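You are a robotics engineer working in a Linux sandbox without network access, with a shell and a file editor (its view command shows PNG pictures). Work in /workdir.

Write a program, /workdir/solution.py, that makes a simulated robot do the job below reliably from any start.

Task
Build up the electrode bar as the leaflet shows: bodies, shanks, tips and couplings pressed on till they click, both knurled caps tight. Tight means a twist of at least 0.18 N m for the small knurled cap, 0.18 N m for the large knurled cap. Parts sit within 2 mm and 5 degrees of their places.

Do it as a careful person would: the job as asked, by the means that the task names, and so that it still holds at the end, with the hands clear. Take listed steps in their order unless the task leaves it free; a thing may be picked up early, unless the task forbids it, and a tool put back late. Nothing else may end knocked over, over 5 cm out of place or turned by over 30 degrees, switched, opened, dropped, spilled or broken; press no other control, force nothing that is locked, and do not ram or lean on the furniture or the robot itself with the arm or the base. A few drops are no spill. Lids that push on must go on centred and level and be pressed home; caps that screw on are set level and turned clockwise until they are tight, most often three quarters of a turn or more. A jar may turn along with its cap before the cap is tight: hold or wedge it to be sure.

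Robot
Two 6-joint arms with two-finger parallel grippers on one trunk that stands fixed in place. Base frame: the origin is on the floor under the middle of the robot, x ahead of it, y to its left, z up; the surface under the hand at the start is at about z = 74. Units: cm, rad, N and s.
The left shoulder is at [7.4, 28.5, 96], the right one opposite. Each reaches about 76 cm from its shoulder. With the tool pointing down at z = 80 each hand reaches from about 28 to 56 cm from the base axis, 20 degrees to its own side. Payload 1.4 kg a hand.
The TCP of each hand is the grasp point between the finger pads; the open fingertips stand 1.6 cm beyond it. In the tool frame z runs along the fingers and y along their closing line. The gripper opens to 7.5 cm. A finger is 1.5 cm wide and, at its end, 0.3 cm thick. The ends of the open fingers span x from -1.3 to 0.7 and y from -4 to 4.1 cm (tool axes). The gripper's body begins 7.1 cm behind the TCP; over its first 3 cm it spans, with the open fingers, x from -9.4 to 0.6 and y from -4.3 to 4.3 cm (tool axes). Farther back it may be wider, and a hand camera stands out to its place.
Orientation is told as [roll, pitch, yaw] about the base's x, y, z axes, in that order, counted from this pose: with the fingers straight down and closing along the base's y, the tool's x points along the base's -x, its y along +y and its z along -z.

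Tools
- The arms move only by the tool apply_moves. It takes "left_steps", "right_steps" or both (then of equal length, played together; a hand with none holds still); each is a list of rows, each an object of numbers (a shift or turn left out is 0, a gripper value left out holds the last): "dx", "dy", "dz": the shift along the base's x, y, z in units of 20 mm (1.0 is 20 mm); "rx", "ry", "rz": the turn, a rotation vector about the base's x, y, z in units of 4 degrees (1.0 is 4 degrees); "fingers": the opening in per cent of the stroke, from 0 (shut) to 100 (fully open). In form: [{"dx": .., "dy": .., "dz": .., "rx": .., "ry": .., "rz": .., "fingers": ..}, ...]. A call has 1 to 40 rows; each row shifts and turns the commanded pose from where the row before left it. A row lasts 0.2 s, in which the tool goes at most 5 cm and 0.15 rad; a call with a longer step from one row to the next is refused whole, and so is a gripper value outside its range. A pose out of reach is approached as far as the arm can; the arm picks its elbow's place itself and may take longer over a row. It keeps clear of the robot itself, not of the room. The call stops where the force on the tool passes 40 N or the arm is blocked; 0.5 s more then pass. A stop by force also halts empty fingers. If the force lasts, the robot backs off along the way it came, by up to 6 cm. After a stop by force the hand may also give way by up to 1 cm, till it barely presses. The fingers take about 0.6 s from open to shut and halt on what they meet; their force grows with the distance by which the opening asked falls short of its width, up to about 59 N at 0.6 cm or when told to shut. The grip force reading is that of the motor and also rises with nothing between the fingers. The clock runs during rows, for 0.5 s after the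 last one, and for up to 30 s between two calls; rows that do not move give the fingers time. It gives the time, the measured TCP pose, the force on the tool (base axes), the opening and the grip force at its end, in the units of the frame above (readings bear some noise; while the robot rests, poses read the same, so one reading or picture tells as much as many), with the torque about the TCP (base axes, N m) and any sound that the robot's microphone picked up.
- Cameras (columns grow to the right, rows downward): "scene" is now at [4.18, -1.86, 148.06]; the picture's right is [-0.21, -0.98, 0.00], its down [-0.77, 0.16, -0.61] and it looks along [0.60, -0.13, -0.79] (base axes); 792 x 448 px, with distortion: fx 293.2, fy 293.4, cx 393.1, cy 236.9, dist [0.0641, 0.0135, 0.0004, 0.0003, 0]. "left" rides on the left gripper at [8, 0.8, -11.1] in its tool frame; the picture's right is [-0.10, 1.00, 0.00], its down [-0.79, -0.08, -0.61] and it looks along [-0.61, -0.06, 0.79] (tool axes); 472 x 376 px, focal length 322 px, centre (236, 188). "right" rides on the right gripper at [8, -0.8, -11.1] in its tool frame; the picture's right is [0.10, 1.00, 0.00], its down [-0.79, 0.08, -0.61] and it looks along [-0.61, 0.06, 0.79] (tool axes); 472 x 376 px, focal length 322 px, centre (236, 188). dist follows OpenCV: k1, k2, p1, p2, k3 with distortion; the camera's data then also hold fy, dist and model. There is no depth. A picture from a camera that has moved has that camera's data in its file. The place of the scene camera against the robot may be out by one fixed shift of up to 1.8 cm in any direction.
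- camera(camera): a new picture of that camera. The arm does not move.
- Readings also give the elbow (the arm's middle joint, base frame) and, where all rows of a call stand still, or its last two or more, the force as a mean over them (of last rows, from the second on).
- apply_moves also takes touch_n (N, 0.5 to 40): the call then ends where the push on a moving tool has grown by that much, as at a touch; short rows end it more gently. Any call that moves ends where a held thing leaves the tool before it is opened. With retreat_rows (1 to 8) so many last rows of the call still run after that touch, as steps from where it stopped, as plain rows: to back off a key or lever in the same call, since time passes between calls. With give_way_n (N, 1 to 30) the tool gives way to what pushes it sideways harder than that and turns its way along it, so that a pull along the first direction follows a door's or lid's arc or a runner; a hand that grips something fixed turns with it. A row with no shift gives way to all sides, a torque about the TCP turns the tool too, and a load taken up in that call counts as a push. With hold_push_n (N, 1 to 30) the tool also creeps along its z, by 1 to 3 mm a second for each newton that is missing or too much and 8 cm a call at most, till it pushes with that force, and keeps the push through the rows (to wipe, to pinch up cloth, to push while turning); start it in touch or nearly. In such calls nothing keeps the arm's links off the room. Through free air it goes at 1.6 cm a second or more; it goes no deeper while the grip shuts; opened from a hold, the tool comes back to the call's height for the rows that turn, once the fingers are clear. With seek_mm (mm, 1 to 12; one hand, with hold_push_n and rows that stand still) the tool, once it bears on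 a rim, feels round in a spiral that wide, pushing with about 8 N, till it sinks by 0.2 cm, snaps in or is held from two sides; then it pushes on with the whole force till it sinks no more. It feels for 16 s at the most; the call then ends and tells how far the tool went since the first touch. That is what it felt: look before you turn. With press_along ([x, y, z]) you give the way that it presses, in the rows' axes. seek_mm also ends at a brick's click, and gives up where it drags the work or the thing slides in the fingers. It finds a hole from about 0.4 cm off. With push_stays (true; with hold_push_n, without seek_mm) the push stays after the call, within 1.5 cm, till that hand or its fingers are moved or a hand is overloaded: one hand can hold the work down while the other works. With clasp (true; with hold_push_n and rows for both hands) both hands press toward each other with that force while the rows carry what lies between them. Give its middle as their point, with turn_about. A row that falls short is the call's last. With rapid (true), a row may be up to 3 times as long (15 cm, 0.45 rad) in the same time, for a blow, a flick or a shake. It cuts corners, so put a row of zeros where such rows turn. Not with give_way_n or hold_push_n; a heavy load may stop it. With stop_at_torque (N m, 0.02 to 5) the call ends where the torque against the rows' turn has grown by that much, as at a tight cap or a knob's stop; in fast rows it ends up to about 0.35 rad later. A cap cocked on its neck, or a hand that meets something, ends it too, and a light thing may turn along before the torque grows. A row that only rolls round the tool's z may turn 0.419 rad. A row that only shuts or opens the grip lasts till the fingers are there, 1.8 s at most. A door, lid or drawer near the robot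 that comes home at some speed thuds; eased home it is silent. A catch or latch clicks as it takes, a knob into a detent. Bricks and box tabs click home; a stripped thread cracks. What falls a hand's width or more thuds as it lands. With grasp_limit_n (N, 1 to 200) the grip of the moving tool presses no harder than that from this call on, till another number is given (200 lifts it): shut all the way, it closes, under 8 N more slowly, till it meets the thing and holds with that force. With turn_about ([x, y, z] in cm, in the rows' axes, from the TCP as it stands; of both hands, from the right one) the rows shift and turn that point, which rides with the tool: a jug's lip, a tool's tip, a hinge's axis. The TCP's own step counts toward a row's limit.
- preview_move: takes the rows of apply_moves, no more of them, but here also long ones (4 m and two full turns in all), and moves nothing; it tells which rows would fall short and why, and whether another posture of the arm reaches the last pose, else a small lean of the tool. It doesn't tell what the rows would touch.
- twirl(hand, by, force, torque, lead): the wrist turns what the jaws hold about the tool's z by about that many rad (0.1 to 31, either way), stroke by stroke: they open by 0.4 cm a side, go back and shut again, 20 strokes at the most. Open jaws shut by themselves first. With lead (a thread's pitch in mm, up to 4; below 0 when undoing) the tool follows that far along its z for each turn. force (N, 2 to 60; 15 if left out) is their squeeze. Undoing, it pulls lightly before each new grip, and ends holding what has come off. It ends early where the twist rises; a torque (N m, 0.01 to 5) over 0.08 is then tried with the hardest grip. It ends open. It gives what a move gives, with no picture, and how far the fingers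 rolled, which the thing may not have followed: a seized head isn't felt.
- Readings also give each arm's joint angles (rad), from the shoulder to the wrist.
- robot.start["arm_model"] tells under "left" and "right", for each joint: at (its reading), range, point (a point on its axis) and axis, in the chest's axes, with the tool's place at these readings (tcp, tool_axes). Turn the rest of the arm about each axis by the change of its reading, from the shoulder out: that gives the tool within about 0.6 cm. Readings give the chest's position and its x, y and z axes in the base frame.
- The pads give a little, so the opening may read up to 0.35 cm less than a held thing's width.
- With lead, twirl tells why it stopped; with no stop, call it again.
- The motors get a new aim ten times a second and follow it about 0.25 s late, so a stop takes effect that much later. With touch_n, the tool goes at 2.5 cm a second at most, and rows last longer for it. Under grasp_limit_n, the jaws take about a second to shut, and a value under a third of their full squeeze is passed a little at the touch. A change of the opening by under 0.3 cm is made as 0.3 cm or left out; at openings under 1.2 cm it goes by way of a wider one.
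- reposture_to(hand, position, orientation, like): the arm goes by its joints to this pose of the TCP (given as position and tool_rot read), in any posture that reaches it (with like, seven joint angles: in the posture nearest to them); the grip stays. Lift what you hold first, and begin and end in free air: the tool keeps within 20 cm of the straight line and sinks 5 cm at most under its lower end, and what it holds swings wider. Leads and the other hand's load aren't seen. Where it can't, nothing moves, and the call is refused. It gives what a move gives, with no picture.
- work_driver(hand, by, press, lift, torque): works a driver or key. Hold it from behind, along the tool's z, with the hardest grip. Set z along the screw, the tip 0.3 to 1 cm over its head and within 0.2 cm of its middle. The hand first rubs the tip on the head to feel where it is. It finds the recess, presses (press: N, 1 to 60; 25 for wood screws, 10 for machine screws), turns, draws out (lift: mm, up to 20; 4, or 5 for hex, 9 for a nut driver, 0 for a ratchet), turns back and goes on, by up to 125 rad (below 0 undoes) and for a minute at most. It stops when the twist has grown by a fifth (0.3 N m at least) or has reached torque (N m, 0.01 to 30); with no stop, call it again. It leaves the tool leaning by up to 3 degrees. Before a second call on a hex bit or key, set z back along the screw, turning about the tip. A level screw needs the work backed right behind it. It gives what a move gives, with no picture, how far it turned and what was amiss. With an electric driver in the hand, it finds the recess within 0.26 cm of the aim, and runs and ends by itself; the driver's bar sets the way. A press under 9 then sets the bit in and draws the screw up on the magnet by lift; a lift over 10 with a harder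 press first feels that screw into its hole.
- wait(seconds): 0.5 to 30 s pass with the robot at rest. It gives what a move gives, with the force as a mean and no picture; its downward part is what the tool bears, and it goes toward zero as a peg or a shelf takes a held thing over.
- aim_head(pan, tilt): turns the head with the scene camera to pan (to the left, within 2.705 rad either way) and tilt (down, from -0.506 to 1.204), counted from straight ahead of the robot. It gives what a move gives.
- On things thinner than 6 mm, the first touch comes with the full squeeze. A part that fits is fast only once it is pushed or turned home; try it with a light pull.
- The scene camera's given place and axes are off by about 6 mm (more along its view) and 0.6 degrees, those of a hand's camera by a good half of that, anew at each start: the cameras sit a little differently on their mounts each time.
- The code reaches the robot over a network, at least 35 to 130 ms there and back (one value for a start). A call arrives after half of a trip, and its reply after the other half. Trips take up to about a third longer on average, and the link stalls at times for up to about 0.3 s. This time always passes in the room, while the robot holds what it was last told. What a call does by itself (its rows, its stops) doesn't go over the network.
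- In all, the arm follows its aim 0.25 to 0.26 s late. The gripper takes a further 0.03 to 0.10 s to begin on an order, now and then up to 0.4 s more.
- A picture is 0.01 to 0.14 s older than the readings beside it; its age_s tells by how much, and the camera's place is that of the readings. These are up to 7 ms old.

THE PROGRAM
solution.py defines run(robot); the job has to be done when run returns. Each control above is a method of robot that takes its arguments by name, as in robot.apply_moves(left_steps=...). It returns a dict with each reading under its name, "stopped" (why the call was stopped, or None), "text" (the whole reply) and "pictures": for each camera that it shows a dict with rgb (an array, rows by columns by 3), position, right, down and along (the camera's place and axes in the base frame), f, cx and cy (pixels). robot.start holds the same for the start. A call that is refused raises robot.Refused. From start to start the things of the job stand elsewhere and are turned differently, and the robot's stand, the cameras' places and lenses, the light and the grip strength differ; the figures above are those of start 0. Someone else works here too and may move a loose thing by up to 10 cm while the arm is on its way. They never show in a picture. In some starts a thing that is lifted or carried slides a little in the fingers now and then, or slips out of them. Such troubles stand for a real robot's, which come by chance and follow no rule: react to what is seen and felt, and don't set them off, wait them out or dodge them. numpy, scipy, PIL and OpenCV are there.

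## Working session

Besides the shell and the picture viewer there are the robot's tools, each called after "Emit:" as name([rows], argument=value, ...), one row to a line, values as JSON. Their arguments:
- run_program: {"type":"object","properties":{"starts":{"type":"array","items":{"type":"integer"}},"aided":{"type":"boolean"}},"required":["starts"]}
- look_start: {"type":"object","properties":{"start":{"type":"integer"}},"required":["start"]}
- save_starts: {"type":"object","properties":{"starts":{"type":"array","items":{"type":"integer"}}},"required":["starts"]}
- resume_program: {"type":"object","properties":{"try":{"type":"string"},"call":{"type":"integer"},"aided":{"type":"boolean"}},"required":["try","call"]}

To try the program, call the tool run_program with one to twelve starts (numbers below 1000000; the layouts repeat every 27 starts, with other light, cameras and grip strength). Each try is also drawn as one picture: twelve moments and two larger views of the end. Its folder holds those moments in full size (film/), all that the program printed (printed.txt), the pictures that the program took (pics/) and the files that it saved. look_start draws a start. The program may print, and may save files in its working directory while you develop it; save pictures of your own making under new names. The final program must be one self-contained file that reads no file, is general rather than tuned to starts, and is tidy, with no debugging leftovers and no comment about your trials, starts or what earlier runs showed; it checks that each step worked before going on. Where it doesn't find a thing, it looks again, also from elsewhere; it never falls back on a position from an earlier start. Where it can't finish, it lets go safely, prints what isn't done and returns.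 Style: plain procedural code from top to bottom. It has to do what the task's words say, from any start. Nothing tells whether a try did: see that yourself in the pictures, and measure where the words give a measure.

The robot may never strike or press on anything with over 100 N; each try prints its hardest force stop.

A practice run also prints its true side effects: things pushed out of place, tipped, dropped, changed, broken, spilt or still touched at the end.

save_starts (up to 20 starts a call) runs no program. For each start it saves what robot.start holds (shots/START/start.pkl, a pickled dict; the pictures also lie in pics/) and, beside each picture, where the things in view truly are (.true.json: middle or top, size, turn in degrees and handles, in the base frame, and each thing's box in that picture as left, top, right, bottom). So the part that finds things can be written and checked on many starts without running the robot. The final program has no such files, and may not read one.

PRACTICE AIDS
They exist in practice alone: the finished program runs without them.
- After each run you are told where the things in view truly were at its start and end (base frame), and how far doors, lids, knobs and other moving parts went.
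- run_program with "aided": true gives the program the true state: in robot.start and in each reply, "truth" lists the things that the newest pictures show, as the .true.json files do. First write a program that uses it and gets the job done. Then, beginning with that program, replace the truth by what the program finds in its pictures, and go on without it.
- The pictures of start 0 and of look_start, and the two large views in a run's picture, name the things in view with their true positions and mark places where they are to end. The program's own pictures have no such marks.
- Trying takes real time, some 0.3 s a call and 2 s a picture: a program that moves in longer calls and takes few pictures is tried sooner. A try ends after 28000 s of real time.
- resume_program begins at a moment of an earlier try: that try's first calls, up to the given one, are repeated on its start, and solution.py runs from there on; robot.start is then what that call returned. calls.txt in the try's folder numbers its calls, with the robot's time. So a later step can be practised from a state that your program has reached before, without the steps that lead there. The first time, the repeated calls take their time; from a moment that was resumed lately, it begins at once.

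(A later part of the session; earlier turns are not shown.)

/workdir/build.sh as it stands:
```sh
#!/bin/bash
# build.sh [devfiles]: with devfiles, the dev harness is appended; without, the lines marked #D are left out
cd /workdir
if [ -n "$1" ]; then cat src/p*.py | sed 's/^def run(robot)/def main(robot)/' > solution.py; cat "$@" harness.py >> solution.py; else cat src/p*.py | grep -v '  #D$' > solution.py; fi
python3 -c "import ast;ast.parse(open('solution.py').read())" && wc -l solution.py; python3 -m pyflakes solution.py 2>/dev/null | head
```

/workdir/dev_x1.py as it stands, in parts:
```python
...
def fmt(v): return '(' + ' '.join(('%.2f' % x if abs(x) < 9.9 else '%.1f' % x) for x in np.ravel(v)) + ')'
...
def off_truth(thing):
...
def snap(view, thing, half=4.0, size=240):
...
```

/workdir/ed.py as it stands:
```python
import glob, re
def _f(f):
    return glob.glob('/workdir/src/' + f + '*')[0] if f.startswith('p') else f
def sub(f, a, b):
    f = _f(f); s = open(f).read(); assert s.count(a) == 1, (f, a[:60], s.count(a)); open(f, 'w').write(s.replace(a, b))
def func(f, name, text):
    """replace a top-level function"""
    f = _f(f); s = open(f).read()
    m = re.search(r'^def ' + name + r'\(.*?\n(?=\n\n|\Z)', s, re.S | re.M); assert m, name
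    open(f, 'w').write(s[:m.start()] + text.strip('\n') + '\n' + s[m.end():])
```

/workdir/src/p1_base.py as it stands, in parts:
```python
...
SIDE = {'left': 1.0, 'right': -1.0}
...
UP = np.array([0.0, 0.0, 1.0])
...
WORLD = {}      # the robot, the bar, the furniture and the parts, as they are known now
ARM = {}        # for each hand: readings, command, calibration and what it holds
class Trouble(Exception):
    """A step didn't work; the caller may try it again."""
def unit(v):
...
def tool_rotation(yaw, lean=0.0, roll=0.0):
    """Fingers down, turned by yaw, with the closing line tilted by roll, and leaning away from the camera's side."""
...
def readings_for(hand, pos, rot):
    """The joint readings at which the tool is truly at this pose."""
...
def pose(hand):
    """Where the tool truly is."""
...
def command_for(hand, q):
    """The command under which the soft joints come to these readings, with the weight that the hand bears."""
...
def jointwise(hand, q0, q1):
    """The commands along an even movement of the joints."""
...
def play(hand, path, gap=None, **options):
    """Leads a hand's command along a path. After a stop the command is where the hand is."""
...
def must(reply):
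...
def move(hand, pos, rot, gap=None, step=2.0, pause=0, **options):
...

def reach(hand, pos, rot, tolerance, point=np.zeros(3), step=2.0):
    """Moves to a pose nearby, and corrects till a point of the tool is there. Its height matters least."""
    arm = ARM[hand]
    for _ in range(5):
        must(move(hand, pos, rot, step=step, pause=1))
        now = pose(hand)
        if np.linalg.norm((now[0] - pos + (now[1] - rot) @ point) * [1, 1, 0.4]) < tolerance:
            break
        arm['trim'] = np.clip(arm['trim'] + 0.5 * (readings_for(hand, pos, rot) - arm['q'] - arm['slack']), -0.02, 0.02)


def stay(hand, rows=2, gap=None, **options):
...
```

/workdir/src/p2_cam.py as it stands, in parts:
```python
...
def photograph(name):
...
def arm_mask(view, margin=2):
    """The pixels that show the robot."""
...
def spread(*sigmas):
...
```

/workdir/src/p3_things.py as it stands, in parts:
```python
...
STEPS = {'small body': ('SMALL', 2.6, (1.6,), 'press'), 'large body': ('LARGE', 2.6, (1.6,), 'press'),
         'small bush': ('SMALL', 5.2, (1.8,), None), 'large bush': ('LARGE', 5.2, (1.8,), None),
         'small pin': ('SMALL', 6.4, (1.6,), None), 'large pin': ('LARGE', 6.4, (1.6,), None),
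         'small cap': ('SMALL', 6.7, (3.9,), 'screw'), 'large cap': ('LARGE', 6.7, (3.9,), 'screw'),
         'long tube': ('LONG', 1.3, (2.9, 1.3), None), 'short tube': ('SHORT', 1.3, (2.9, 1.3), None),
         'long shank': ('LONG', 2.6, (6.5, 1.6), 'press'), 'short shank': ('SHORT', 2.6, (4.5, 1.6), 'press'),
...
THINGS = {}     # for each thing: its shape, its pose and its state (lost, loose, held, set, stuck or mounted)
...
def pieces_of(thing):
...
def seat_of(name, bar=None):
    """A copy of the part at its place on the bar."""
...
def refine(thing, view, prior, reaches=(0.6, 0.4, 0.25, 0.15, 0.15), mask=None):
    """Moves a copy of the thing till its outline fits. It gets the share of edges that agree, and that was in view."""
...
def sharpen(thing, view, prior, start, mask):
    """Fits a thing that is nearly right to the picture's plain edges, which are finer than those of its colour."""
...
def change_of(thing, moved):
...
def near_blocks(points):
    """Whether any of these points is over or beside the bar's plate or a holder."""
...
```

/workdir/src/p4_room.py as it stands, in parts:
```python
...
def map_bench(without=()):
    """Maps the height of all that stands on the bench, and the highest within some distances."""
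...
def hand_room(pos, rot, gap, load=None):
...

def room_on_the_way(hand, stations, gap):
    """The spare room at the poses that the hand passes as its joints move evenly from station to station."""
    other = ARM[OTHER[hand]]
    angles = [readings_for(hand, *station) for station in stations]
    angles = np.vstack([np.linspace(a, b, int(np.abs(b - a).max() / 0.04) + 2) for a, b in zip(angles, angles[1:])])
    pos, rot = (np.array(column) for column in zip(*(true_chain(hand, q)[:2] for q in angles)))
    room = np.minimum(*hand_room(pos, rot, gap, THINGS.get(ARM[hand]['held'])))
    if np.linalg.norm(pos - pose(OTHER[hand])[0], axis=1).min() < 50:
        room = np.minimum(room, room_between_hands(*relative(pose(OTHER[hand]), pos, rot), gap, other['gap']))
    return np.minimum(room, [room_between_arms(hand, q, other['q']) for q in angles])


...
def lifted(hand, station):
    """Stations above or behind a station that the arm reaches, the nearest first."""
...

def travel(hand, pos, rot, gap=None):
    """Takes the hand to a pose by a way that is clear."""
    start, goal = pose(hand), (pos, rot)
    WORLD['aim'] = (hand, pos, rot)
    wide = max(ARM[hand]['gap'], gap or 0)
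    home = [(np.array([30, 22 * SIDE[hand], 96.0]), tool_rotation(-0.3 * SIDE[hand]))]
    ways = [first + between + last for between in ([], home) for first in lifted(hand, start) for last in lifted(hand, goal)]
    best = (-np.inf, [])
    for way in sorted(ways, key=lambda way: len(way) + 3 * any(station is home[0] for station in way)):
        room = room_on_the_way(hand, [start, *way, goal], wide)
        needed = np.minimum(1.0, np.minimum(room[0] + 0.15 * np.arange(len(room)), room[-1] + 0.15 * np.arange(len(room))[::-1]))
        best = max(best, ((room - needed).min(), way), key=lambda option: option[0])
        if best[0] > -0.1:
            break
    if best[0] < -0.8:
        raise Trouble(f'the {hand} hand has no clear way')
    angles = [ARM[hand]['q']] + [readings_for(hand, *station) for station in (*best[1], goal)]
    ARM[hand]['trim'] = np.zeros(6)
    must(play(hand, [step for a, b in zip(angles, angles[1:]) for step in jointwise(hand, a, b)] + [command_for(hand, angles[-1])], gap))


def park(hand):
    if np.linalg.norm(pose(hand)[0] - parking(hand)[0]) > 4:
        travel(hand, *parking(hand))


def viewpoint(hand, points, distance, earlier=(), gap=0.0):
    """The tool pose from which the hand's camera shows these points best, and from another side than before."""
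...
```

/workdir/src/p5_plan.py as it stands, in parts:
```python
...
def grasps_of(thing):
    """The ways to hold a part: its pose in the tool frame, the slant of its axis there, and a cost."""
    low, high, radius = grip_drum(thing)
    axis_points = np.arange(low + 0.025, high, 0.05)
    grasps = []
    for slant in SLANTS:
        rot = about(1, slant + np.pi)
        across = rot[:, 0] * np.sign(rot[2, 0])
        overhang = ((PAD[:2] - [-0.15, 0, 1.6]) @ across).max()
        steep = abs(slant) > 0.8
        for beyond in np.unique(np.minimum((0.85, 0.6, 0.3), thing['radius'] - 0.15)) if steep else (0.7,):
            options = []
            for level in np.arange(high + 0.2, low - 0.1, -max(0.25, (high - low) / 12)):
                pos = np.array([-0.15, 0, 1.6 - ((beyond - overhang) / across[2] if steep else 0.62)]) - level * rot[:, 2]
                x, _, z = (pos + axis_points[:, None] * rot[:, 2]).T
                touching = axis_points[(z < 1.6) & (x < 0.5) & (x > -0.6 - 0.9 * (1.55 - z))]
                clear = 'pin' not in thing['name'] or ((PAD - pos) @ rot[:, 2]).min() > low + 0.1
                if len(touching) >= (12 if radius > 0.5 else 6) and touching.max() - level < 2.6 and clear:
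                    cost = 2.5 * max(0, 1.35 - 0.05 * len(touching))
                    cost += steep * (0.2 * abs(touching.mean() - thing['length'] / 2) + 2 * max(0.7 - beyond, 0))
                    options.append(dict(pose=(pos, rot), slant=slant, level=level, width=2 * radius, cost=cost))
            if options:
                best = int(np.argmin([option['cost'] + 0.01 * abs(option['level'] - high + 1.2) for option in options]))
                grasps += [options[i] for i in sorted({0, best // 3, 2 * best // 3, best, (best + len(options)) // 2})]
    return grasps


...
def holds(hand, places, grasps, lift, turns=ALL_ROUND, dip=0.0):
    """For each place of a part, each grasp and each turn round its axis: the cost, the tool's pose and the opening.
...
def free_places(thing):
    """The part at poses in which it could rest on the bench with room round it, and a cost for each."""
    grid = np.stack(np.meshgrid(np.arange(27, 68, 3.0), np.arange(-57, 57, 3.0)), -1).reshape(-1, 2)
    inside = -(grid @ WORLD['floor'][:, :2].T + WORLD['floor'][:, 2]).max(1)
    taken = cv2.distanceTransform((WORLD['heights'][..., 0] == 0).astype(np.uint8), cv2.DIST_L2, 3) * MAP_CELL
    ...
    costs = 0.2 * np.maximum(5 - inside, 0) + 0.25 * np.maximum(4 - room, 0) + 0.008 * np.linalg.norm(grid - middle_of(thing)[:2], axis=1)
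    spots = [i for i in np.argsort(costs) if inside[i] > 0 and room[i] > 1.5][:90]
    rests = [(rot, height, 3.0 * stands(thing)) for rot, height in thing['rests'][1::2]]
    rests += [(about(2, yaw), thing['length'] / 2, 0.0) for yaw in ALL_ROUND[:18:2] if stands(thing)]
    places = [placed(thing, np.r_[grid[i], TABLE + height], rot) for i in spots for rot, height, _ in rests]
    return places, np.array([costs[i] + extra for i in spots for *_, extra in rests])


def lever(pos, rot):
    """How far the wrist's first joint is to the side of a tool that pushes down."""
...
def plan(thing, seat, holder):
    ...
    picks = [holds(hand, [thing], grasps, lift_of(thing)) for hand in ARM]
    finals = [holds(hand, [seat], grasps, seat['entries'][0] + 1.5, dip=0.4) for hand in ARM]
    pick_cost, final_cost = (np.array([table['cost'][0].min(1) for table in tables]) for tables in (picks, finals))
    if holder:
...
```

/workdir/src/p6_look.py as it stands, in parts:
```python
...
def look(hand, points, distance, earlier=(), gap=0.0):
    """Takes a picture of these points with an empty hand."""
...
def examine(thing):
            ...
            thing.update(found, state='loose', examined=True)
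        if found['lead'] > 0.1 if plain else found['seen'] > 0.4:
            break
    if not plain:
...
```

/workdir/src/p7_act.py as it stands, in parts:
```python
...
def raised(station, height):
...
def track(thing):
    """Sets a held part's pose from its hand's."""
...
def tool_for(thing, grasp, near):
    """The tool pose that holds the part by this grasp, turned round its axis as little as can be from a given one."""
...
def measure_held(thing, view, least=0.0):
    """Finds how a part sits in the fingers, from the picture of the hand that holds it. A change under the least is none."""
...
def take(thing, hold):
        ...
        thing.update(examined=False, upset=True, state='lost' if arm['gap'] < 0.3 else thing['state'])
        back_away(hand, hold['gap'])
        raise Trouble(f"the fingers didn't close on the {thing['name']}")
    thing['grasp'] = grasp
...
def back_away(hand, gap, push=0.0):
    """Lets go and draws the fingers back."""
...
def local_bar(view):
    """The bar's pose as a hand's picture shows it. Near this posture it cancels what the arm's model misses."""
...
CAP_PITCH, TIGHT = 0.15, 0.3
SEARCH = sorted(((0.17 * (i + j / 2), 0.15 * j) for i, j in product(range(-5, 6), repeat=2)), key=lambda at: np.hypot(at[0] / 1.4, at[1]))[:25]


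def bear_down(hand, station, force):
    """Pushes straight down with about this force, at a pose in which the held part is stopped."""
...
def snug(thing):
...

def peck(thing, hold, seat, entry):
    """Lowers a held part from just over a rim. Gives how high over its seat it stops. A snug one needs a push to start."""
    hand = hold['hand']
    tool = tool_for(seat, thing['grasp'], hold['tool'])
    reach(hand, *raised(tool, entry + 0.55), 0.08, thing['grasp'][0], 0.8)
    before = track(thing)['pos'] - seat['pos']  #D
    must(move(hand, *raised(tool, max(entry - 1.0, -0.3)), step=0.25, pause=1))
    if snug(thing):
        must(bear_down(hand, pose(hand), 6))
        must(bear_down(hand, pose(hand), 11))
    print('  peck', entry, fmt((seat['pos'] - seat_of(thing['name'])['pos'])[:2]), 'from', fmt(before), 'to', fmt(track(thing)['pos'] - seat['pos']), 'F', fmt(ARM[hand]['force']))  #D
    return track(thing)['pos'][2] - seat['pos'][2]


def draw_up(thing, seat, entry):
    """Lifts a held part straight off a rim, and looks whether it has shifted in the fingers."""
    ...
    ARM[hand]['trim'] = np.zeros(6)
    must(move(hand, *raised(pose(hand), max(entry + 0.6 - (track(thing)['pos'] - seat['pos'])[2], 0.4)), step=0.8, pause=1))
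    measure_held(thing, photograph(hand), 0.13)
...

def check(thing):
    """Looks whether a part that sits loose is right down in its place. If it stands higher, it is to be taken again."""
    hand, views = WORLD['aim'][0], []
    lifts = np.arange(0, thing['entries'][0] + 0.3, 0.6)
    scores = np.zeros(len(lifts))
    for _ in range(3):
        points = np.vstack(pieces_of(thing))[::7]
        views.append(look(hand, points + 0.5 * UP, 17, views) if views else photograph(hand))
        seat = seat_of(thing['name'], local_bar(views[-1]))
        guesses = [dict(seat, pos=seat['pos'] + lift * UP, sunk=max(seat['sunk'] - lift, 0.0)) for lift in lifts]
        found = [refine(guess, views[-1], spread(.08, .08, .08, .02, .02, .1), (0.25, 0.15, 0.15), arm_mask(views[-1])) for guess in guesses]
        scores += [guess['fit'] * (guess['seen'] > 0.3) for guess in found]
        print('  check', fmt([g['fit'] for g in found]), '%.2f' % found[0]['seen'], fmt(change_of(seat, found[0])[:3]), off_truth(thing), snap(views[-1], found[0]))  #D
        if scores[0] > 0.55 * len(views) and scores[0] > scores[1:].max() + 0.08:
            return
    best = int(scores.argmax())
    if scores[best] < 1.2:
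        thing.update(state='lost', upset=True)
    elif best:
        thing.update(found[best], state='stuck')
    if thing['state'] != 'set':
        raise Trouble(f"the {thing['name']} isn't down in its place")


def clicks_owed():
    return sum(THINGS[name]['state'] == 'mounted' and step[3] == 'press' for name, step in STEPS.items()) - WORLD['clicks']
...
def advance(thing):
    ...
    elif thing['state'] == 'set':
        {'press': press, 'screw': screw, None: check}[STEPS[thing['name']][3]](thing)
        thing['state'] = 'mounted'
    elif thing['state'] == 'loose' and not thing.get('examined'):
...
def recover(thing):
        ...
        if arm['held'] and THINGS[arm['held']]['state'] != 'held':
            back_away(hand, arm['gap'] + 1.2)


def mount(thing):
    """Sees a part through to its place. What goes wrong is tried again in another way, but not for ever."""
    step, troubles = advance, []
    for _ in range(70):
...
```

```bash
cd /workdir; cp -r src tmp/src_v4; cat > tmp/e1.py <<'E'
import sys; sys.path.insert(0,'/workdir')
from ed import *
# travel
sub('p4', '''def room_on_the_way(hand, stations, gap):
    """The spare room at the poses that the hand passes as its joints move evenly from station to station."""''',
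'''def room_on_the_way(hand, stations, gaps):
    """The spare room, at any of these openings, as the hand's joints move evenly from station to station."""''')
sub('p4', '''    room = np.minimum(*hand_room(pos, rot, gap, THINGS.get(ARM[hand]['held'])))
''', '''    room = np.min([hand_room(pos, rot, gap, THINGS.get(ARM[hand]['held'])) for gap in gaps], axis=(0, 1))
''')
sub('p4', "pos, rot), gap, other['gap']))", "pos, rot), max(gaps), other['gap']))")
func('p4', 'travel', '''
def travel(hand, pos, rot, gap=None):
    """Takes the hand to a pose by a way that is clear."""
    arm, start, goal = ARM[hand], pose(hand), (pos, rot)
    WORLD['aim'] = (hand, pos, rot)
    gaps = [arm['gap']] if gap is None else np.linspace(arm['gap'], gap, int(abs(gap - arm['gap']) / 2) + 2)
    home = [(np.array([30, 22 * SIDE[hand], 96.0]), tool_rotation(-0.3 * SIDE[hand]))]
    ways = [first + between + last for between in ([], home) for first in lifted(hand, start) for last in lifted(hand, goal)]
    best = (-np.inf, [], 0.0)
    for way in sorted(ways, key=lambda way: len(way) + 3 * any(station is home[0] for station in way)):
        room = room_on_the_way(hand, [start, *way, goal], gaps)
        ramp = 0.15 * np.arange(len(room))
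        needed = np.minimum(1.25, np.minimum(room[0] + ramp, room[-1] + ramp[::-1]))
        best = max(best, ((room - needed).min(), way, (room - np.minimum(needed, 0.4 * needed)).min()), key=lambda option: option[0])
        if best[0] > -0.1:
            break
    if best[2] < -0.35:
        raise Trouble(f'the {hand} hand has no clear way')
    angles = [arm['q']] + [readings_for(hand, *station) for station in (*best[1], goal)]
    arm['trim'] = np.zeros(6)
    must(play(hand, [step for a, b in zip(angles, angles[1:]) for step in jointwise(hand, a, b)] + [command_for(hand, angles[-1])], gap))
    if np.abs(arm['q'] - angles[-1]).max() > 0.05:
        print('  resync', fmt(np.degrees(arm['q'] - angles[-1])))  #D
        stay(hand)
        arm['command'] = command_for(hand, arm['q'])
        must(move(hand, pos, rot, pause=1))
''')
# reach
func('p1', 'reach', '''
def reach(hand, pos, rot, tolerance, point=np.zeros(3), step=2.0):
    """Moves to a pose nearby, and corrects till a point of the tool is there. Its height matters least."""
    arm = ARM[hand]
    for _ in range(6):
        must(move(hand, pos, rot, step=step, pause=1))
        now, step = pose(hand), 0.15
        if np.linalg.norm((now[0] - pos + (now[1] - rot) @ point) * [1, 1, 0.4]) < tolerance:
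            break
        arm['trim'] = np.clip(arm['trim'] + 0.4 * (readings_for(hand, pos, rot) - arm['q'] - arm['slack']), -0.03, 0.03)
''')
# examine
sub('p6', "        if found['lead'] > 0.1 if plain else found['seen'] > 0.4:\n",
 "        sure = found['lead'] > 0.1 and (len(views) > 1 or thing['sunk'] or not near_blocks(points))\n        if sure if plain else found['seen'] > 0.4:\n")
# pin grasps
sub('p5', ".min() > low + 0.1\n", ".min() > low + 0.35\n")
sub('p7', "        back_away(hand, hold['gap'])\n        raise Trouble(f\"the fingers didn't", "        back_away(hand, max(hold['gap'], arm['gap'] + 0.9))\n        raise Trouble(f\"the fingers didn't")
# loose finals
sub('p5', '''    finals = [holds(hand, [seat], grasps, seat['entries'][0] + 1.5, dip=0.4) for hand in ARM]
''', '''    dip = 0.4 * bool(STEPS[thing['name']][3])
    finals = [holds(hand, [dict(seat, pos=seat['pos'] + (0.4 - dip) * UP)], grasps, seat['entries'][0] + 1.5, dip=dip) for hand in ARM]
''')
sub('p3', "'small cap': ('SMALL', 6.7, (3.9,), 'screw'), 'large cap': ('LARGE', 6.7, (3.9,), 'screw'),", "'small cap': ('SMALL', 6.7, (3.9, 1.6), 'screw'), 'large cap': ('LARGE', 6.7, (3.9, 1.6), 'screw'),")
# pecks
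sub('p7', '''SEARCH = sorted(((0.17 * (i + j / 2), 0.15 * j) for i, j in product(range(-5, 6), repeat=2)), key=lambda at: np.hypot(at[0] / 1.4, at[1]))[:25]
''', '''OFFSETS = np.stack(np.meshgrid(*[np.linspace(-0.8, 0.8, 41)] * 2, [0.0]), -1)[:, :, 0]
''')
func('p7', 'peck', '''
def peck(thing, hold, seat, entry):
    """Lowers a held part from just over a rim. Gives where it lands and how high over its seat. A snug one needs a push to start."""
    hand = hold['hand']
    tool = tool_for(seat, thing['grasp'], hold['tool'])
    reach(hand, *raised(tool, entry + 0.55), 0.09, thing['grasp'][0], 0.3)
    before = track(thing)['pos'] - seat['pos']  #D
    must(move(hand, *raised(tool, max(entry - 1.0, -0.3)), step=0.2, pause=1))
    landing = track(thing)['pos']
    for force in (6, 11) if snug(thing) else ():
        must(bear_down(hand, pose(hand), force))
    print('  peck', entry, fmt((seat['pos'] - seat_of(thing['name'])['pos'])[:2]), 'from', fmt(before), 'to', fmt(track(thing)['pos'] - seat['pos']), 'F', fmt(ARM[hand]['force']))  #D
    return landing, track(thing)['pos'][2] - seat['pos'][2]
''')
sub('p7', "[2], 0.4)), step=0.8, pause=1))", "[2], 0.4)), step=0.4, pause=1))")
func('p7', 'insert', '''
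def feel_for(thing, hold, seat, entry):
    """Tries a held part on a rim till it goes in, each time where the opening is now most likely. Gives the seat as found."""
    ahead = unit(np.cross(hold['tool'][1][:, 1], UP))
    limit = entry - 0.45
    if snug(thing):
        limit = peck(thing, hold, dict(seat, pos=seat['pos'] + 0.6 * np.cross(UP, ahead)), entry)[1] - 0.28
        draw_up(thing, seat, entry)
    belief = (1 + ((OFFSETS ** 2).sum(-1) - 0.4 * (OFFSETS @ ahead) ** 2) / 0.25 ** 2) ** -2.5
    for _ in range(30):
        likely = np.unravel_index(cv2.GaussianBlur(belief, (0, 0), 2.5).argmax(), belief.shape)
        aim = dict(seat, pos=seat['pos'] + OFFSETS[likely])
        landing, height = peck(thing, hold, aim, entry)
        if height < limit or clicks_owed() < 0:
            return aim
        for miss, share in ((landing, 0.8), (aim['pos'], 0.4)):
            belief *= 1 - share * np.exp(-((seat['pos'] + OFFSETS - miss)[..., :2] ** 2).sum(-1) / 0.16 ** 2)
        draw_up(thing, seat, entry)
    draw_up(thing, seat, seat['entries'][0] + 0.7)
    raise Trouble(f"the {thing['name']} doesn't go in")


def insert(thing, hold):
    """Lowers a held part into or onto its place. It is let go there unless it can be pressed home in this hold."""
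    hand = hold['hand']
    _, _, entries, fastening = STEPS[thing['name']]
    travel(hand, *raised(hold['tool'], entries[0] + 1.3))
    reach(hand, *raised(hold['tool'], entries[0] + 1.3), 0.3)
    view = photograph(hand)
    seat = seat_of(thing['name'], local_bar(view))
    print('  seat', fmt(seat['pos'] - seat_of(thing['name'])['pos']), fmt(np.degrees(seat['rot'][:2, 2])))  #D
    measure_held(thing, view)
    for entry in entries:
        seat = feel_for(thing, hold, seat, entry)
    if not snug(thing):
        must(move(hand, *raised(tool_for(seat, thing['grasp'], hold['tool']), -0.5), step=0.4, pause=1))
    print('  in', fmt(track(thing)['pos'] - seat['pos']), 'F', fmt(ARM[hand]['force']))  #D
    thing.update(seat_of(thing['name']), state='set')
    if fastening != 'press' or lever(*pose(hand)) > 8:
        back_away(hand, hold['gap'])
        photograph(hand)  #D
        print('  left', off_truth(thing))  #D
''')
func('p7', 'check', '''
def check(thing):
    """Looks whether a part that was let go is right down in its place. If it stands higher, it is to be taken again."""
    hand, views, fits = WORLD['aim'][0], [], []
    lifts, prior = np.arange(0, thing['entries'][0] + 0.3, 0.3), spread(0.08, 0.08, 0.08, 0.02, 0.02, 0.1)
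    map_bench()
    for _ in range(4):
        views.append(look(hand, np.vstack(pieces_of(thing))[::7] + 0.5 * UP, 17, views) if views else photograph(hand))
        view, mask = views[-1], arm_mask(views[-1])
        seat = seat_of(thing['name'], local_bar(view))
        guesses = [dict(seat, pos=seat['pos'] + lift * UP, sunk=max(seat['sunk'] - lift, 0.0)) for lift in lifts]
        found = [refine(guess, view, prior, (0.25, 0.15, 0.15), mask) if thing['colour'] == 'yellow' else sharpen(guess, view, prior, guess, mask)
                 for guess in guesses]
        fits.append([guess['fit'] * (guess['seen'] > 0.3) for guess in found])
        print('  check', fmt(fits[-1]), '%.2f' % found[0]['seen'], fmt(change_of(seat, found[0])[:3]), off_truth(thing), snap(view, found[0]))  #D
        lead = np.sum(fits, 0)[:2].max() - np.sum(fits, 0)[3:].max()
        if np.max(fits, 0)[:2].max() > 0.72 and lead > 0.08:
            return
    if np.max(fits) < 0.68:
        thing.update(state='lost', upset=True)
    elif lead < -0.3:
        thing.update(guesses[np.sum(fits, 0).argmax()], state='stuck')
    if thing['state'] != 'set':
        raise Trouble(f"the {thing['name']} isn't down in its place")
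''')
sub('p7', '''        {'press': press, 'screw': screw, None: check}[STEPS[thing['name']][3]](thing)
''', '''        for step in {'press': [press], 'screw': [check, screw], None: [check]}[STEPS[thing['name']][3]]:
            step(thing)
''')
sub('p7', '''            back_away(hand, arm['gap'] + 1.2)


def mount''', '''            back_away(hand, arm['gap'] + 1.2)
    if thing['state'] == 'set' and STEPS[thing['name']][3] == 'press':
        check(thing)


def mount''')
E
python3 tmp/e1.py; ./build.sh dev_x1.py
```

```text
2140 solution.py
```

```bash
cd /workdir; cat > tmp/e2.py <<'E'
import sys; sys.path.insert(0,'/workdir')
from ed import *
sub('p7', "lifts, prior = np.arange(0, thing['entries'][0] + 0.3, 0.3), spread", "lifts, prior = np.arange(-0.3, thing['entries'][0] + 0.3, 0.3), spread")
sub('p7', '''        lead = np.sum(fits, 0)[:2].max() - np.sum(fits, 0)[3:].max()
        if np.max(fits, 0)[:2].max() > 0.72 and lead > 0.08:''', '''        lead = np.sum(fits, 0)[lifts < 0.4].max() - np.sum(fits, 0)[lifts > 0.8].max()
        if np.max(fits, 0)[lifts < 0.4].max() > 0.72 and lead > 0.08:''')
sub('p7', "sunk=max(seat['sunk'] - lift, 0.0)) for lift", "sunk=max(seat['sunk'] - lift, 0.0) * (seat['sunk'] > 0)) for lift")
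sub('p7', "'%.2f' % found[0]['seen'], fmt(change_of(seat, found[0])[:3]), off_truth(thing), snap(view, found[0]))", "'%.2f' % found[1]['seen'], fmt(change_of(seat, found[1])[:3]), off_truth(thing), snap(view, found[1]))")
sub('p5', '''    spots = [i for i in np.argsort(costs) if inside[i] > 0 and room[i] > 1.5][:90]
''', '''    spots = [i for i in np.argsort(costs) if inside[i] > 0 and room[i] > 1.5][:90]
    if not spots:
        raise Trouble(f"there is no free place for the {thing['name']}")
''')
E
python3 tmp/e2.py; ./build.sh dev_x1.py
```

```text
2142 solution.py
```

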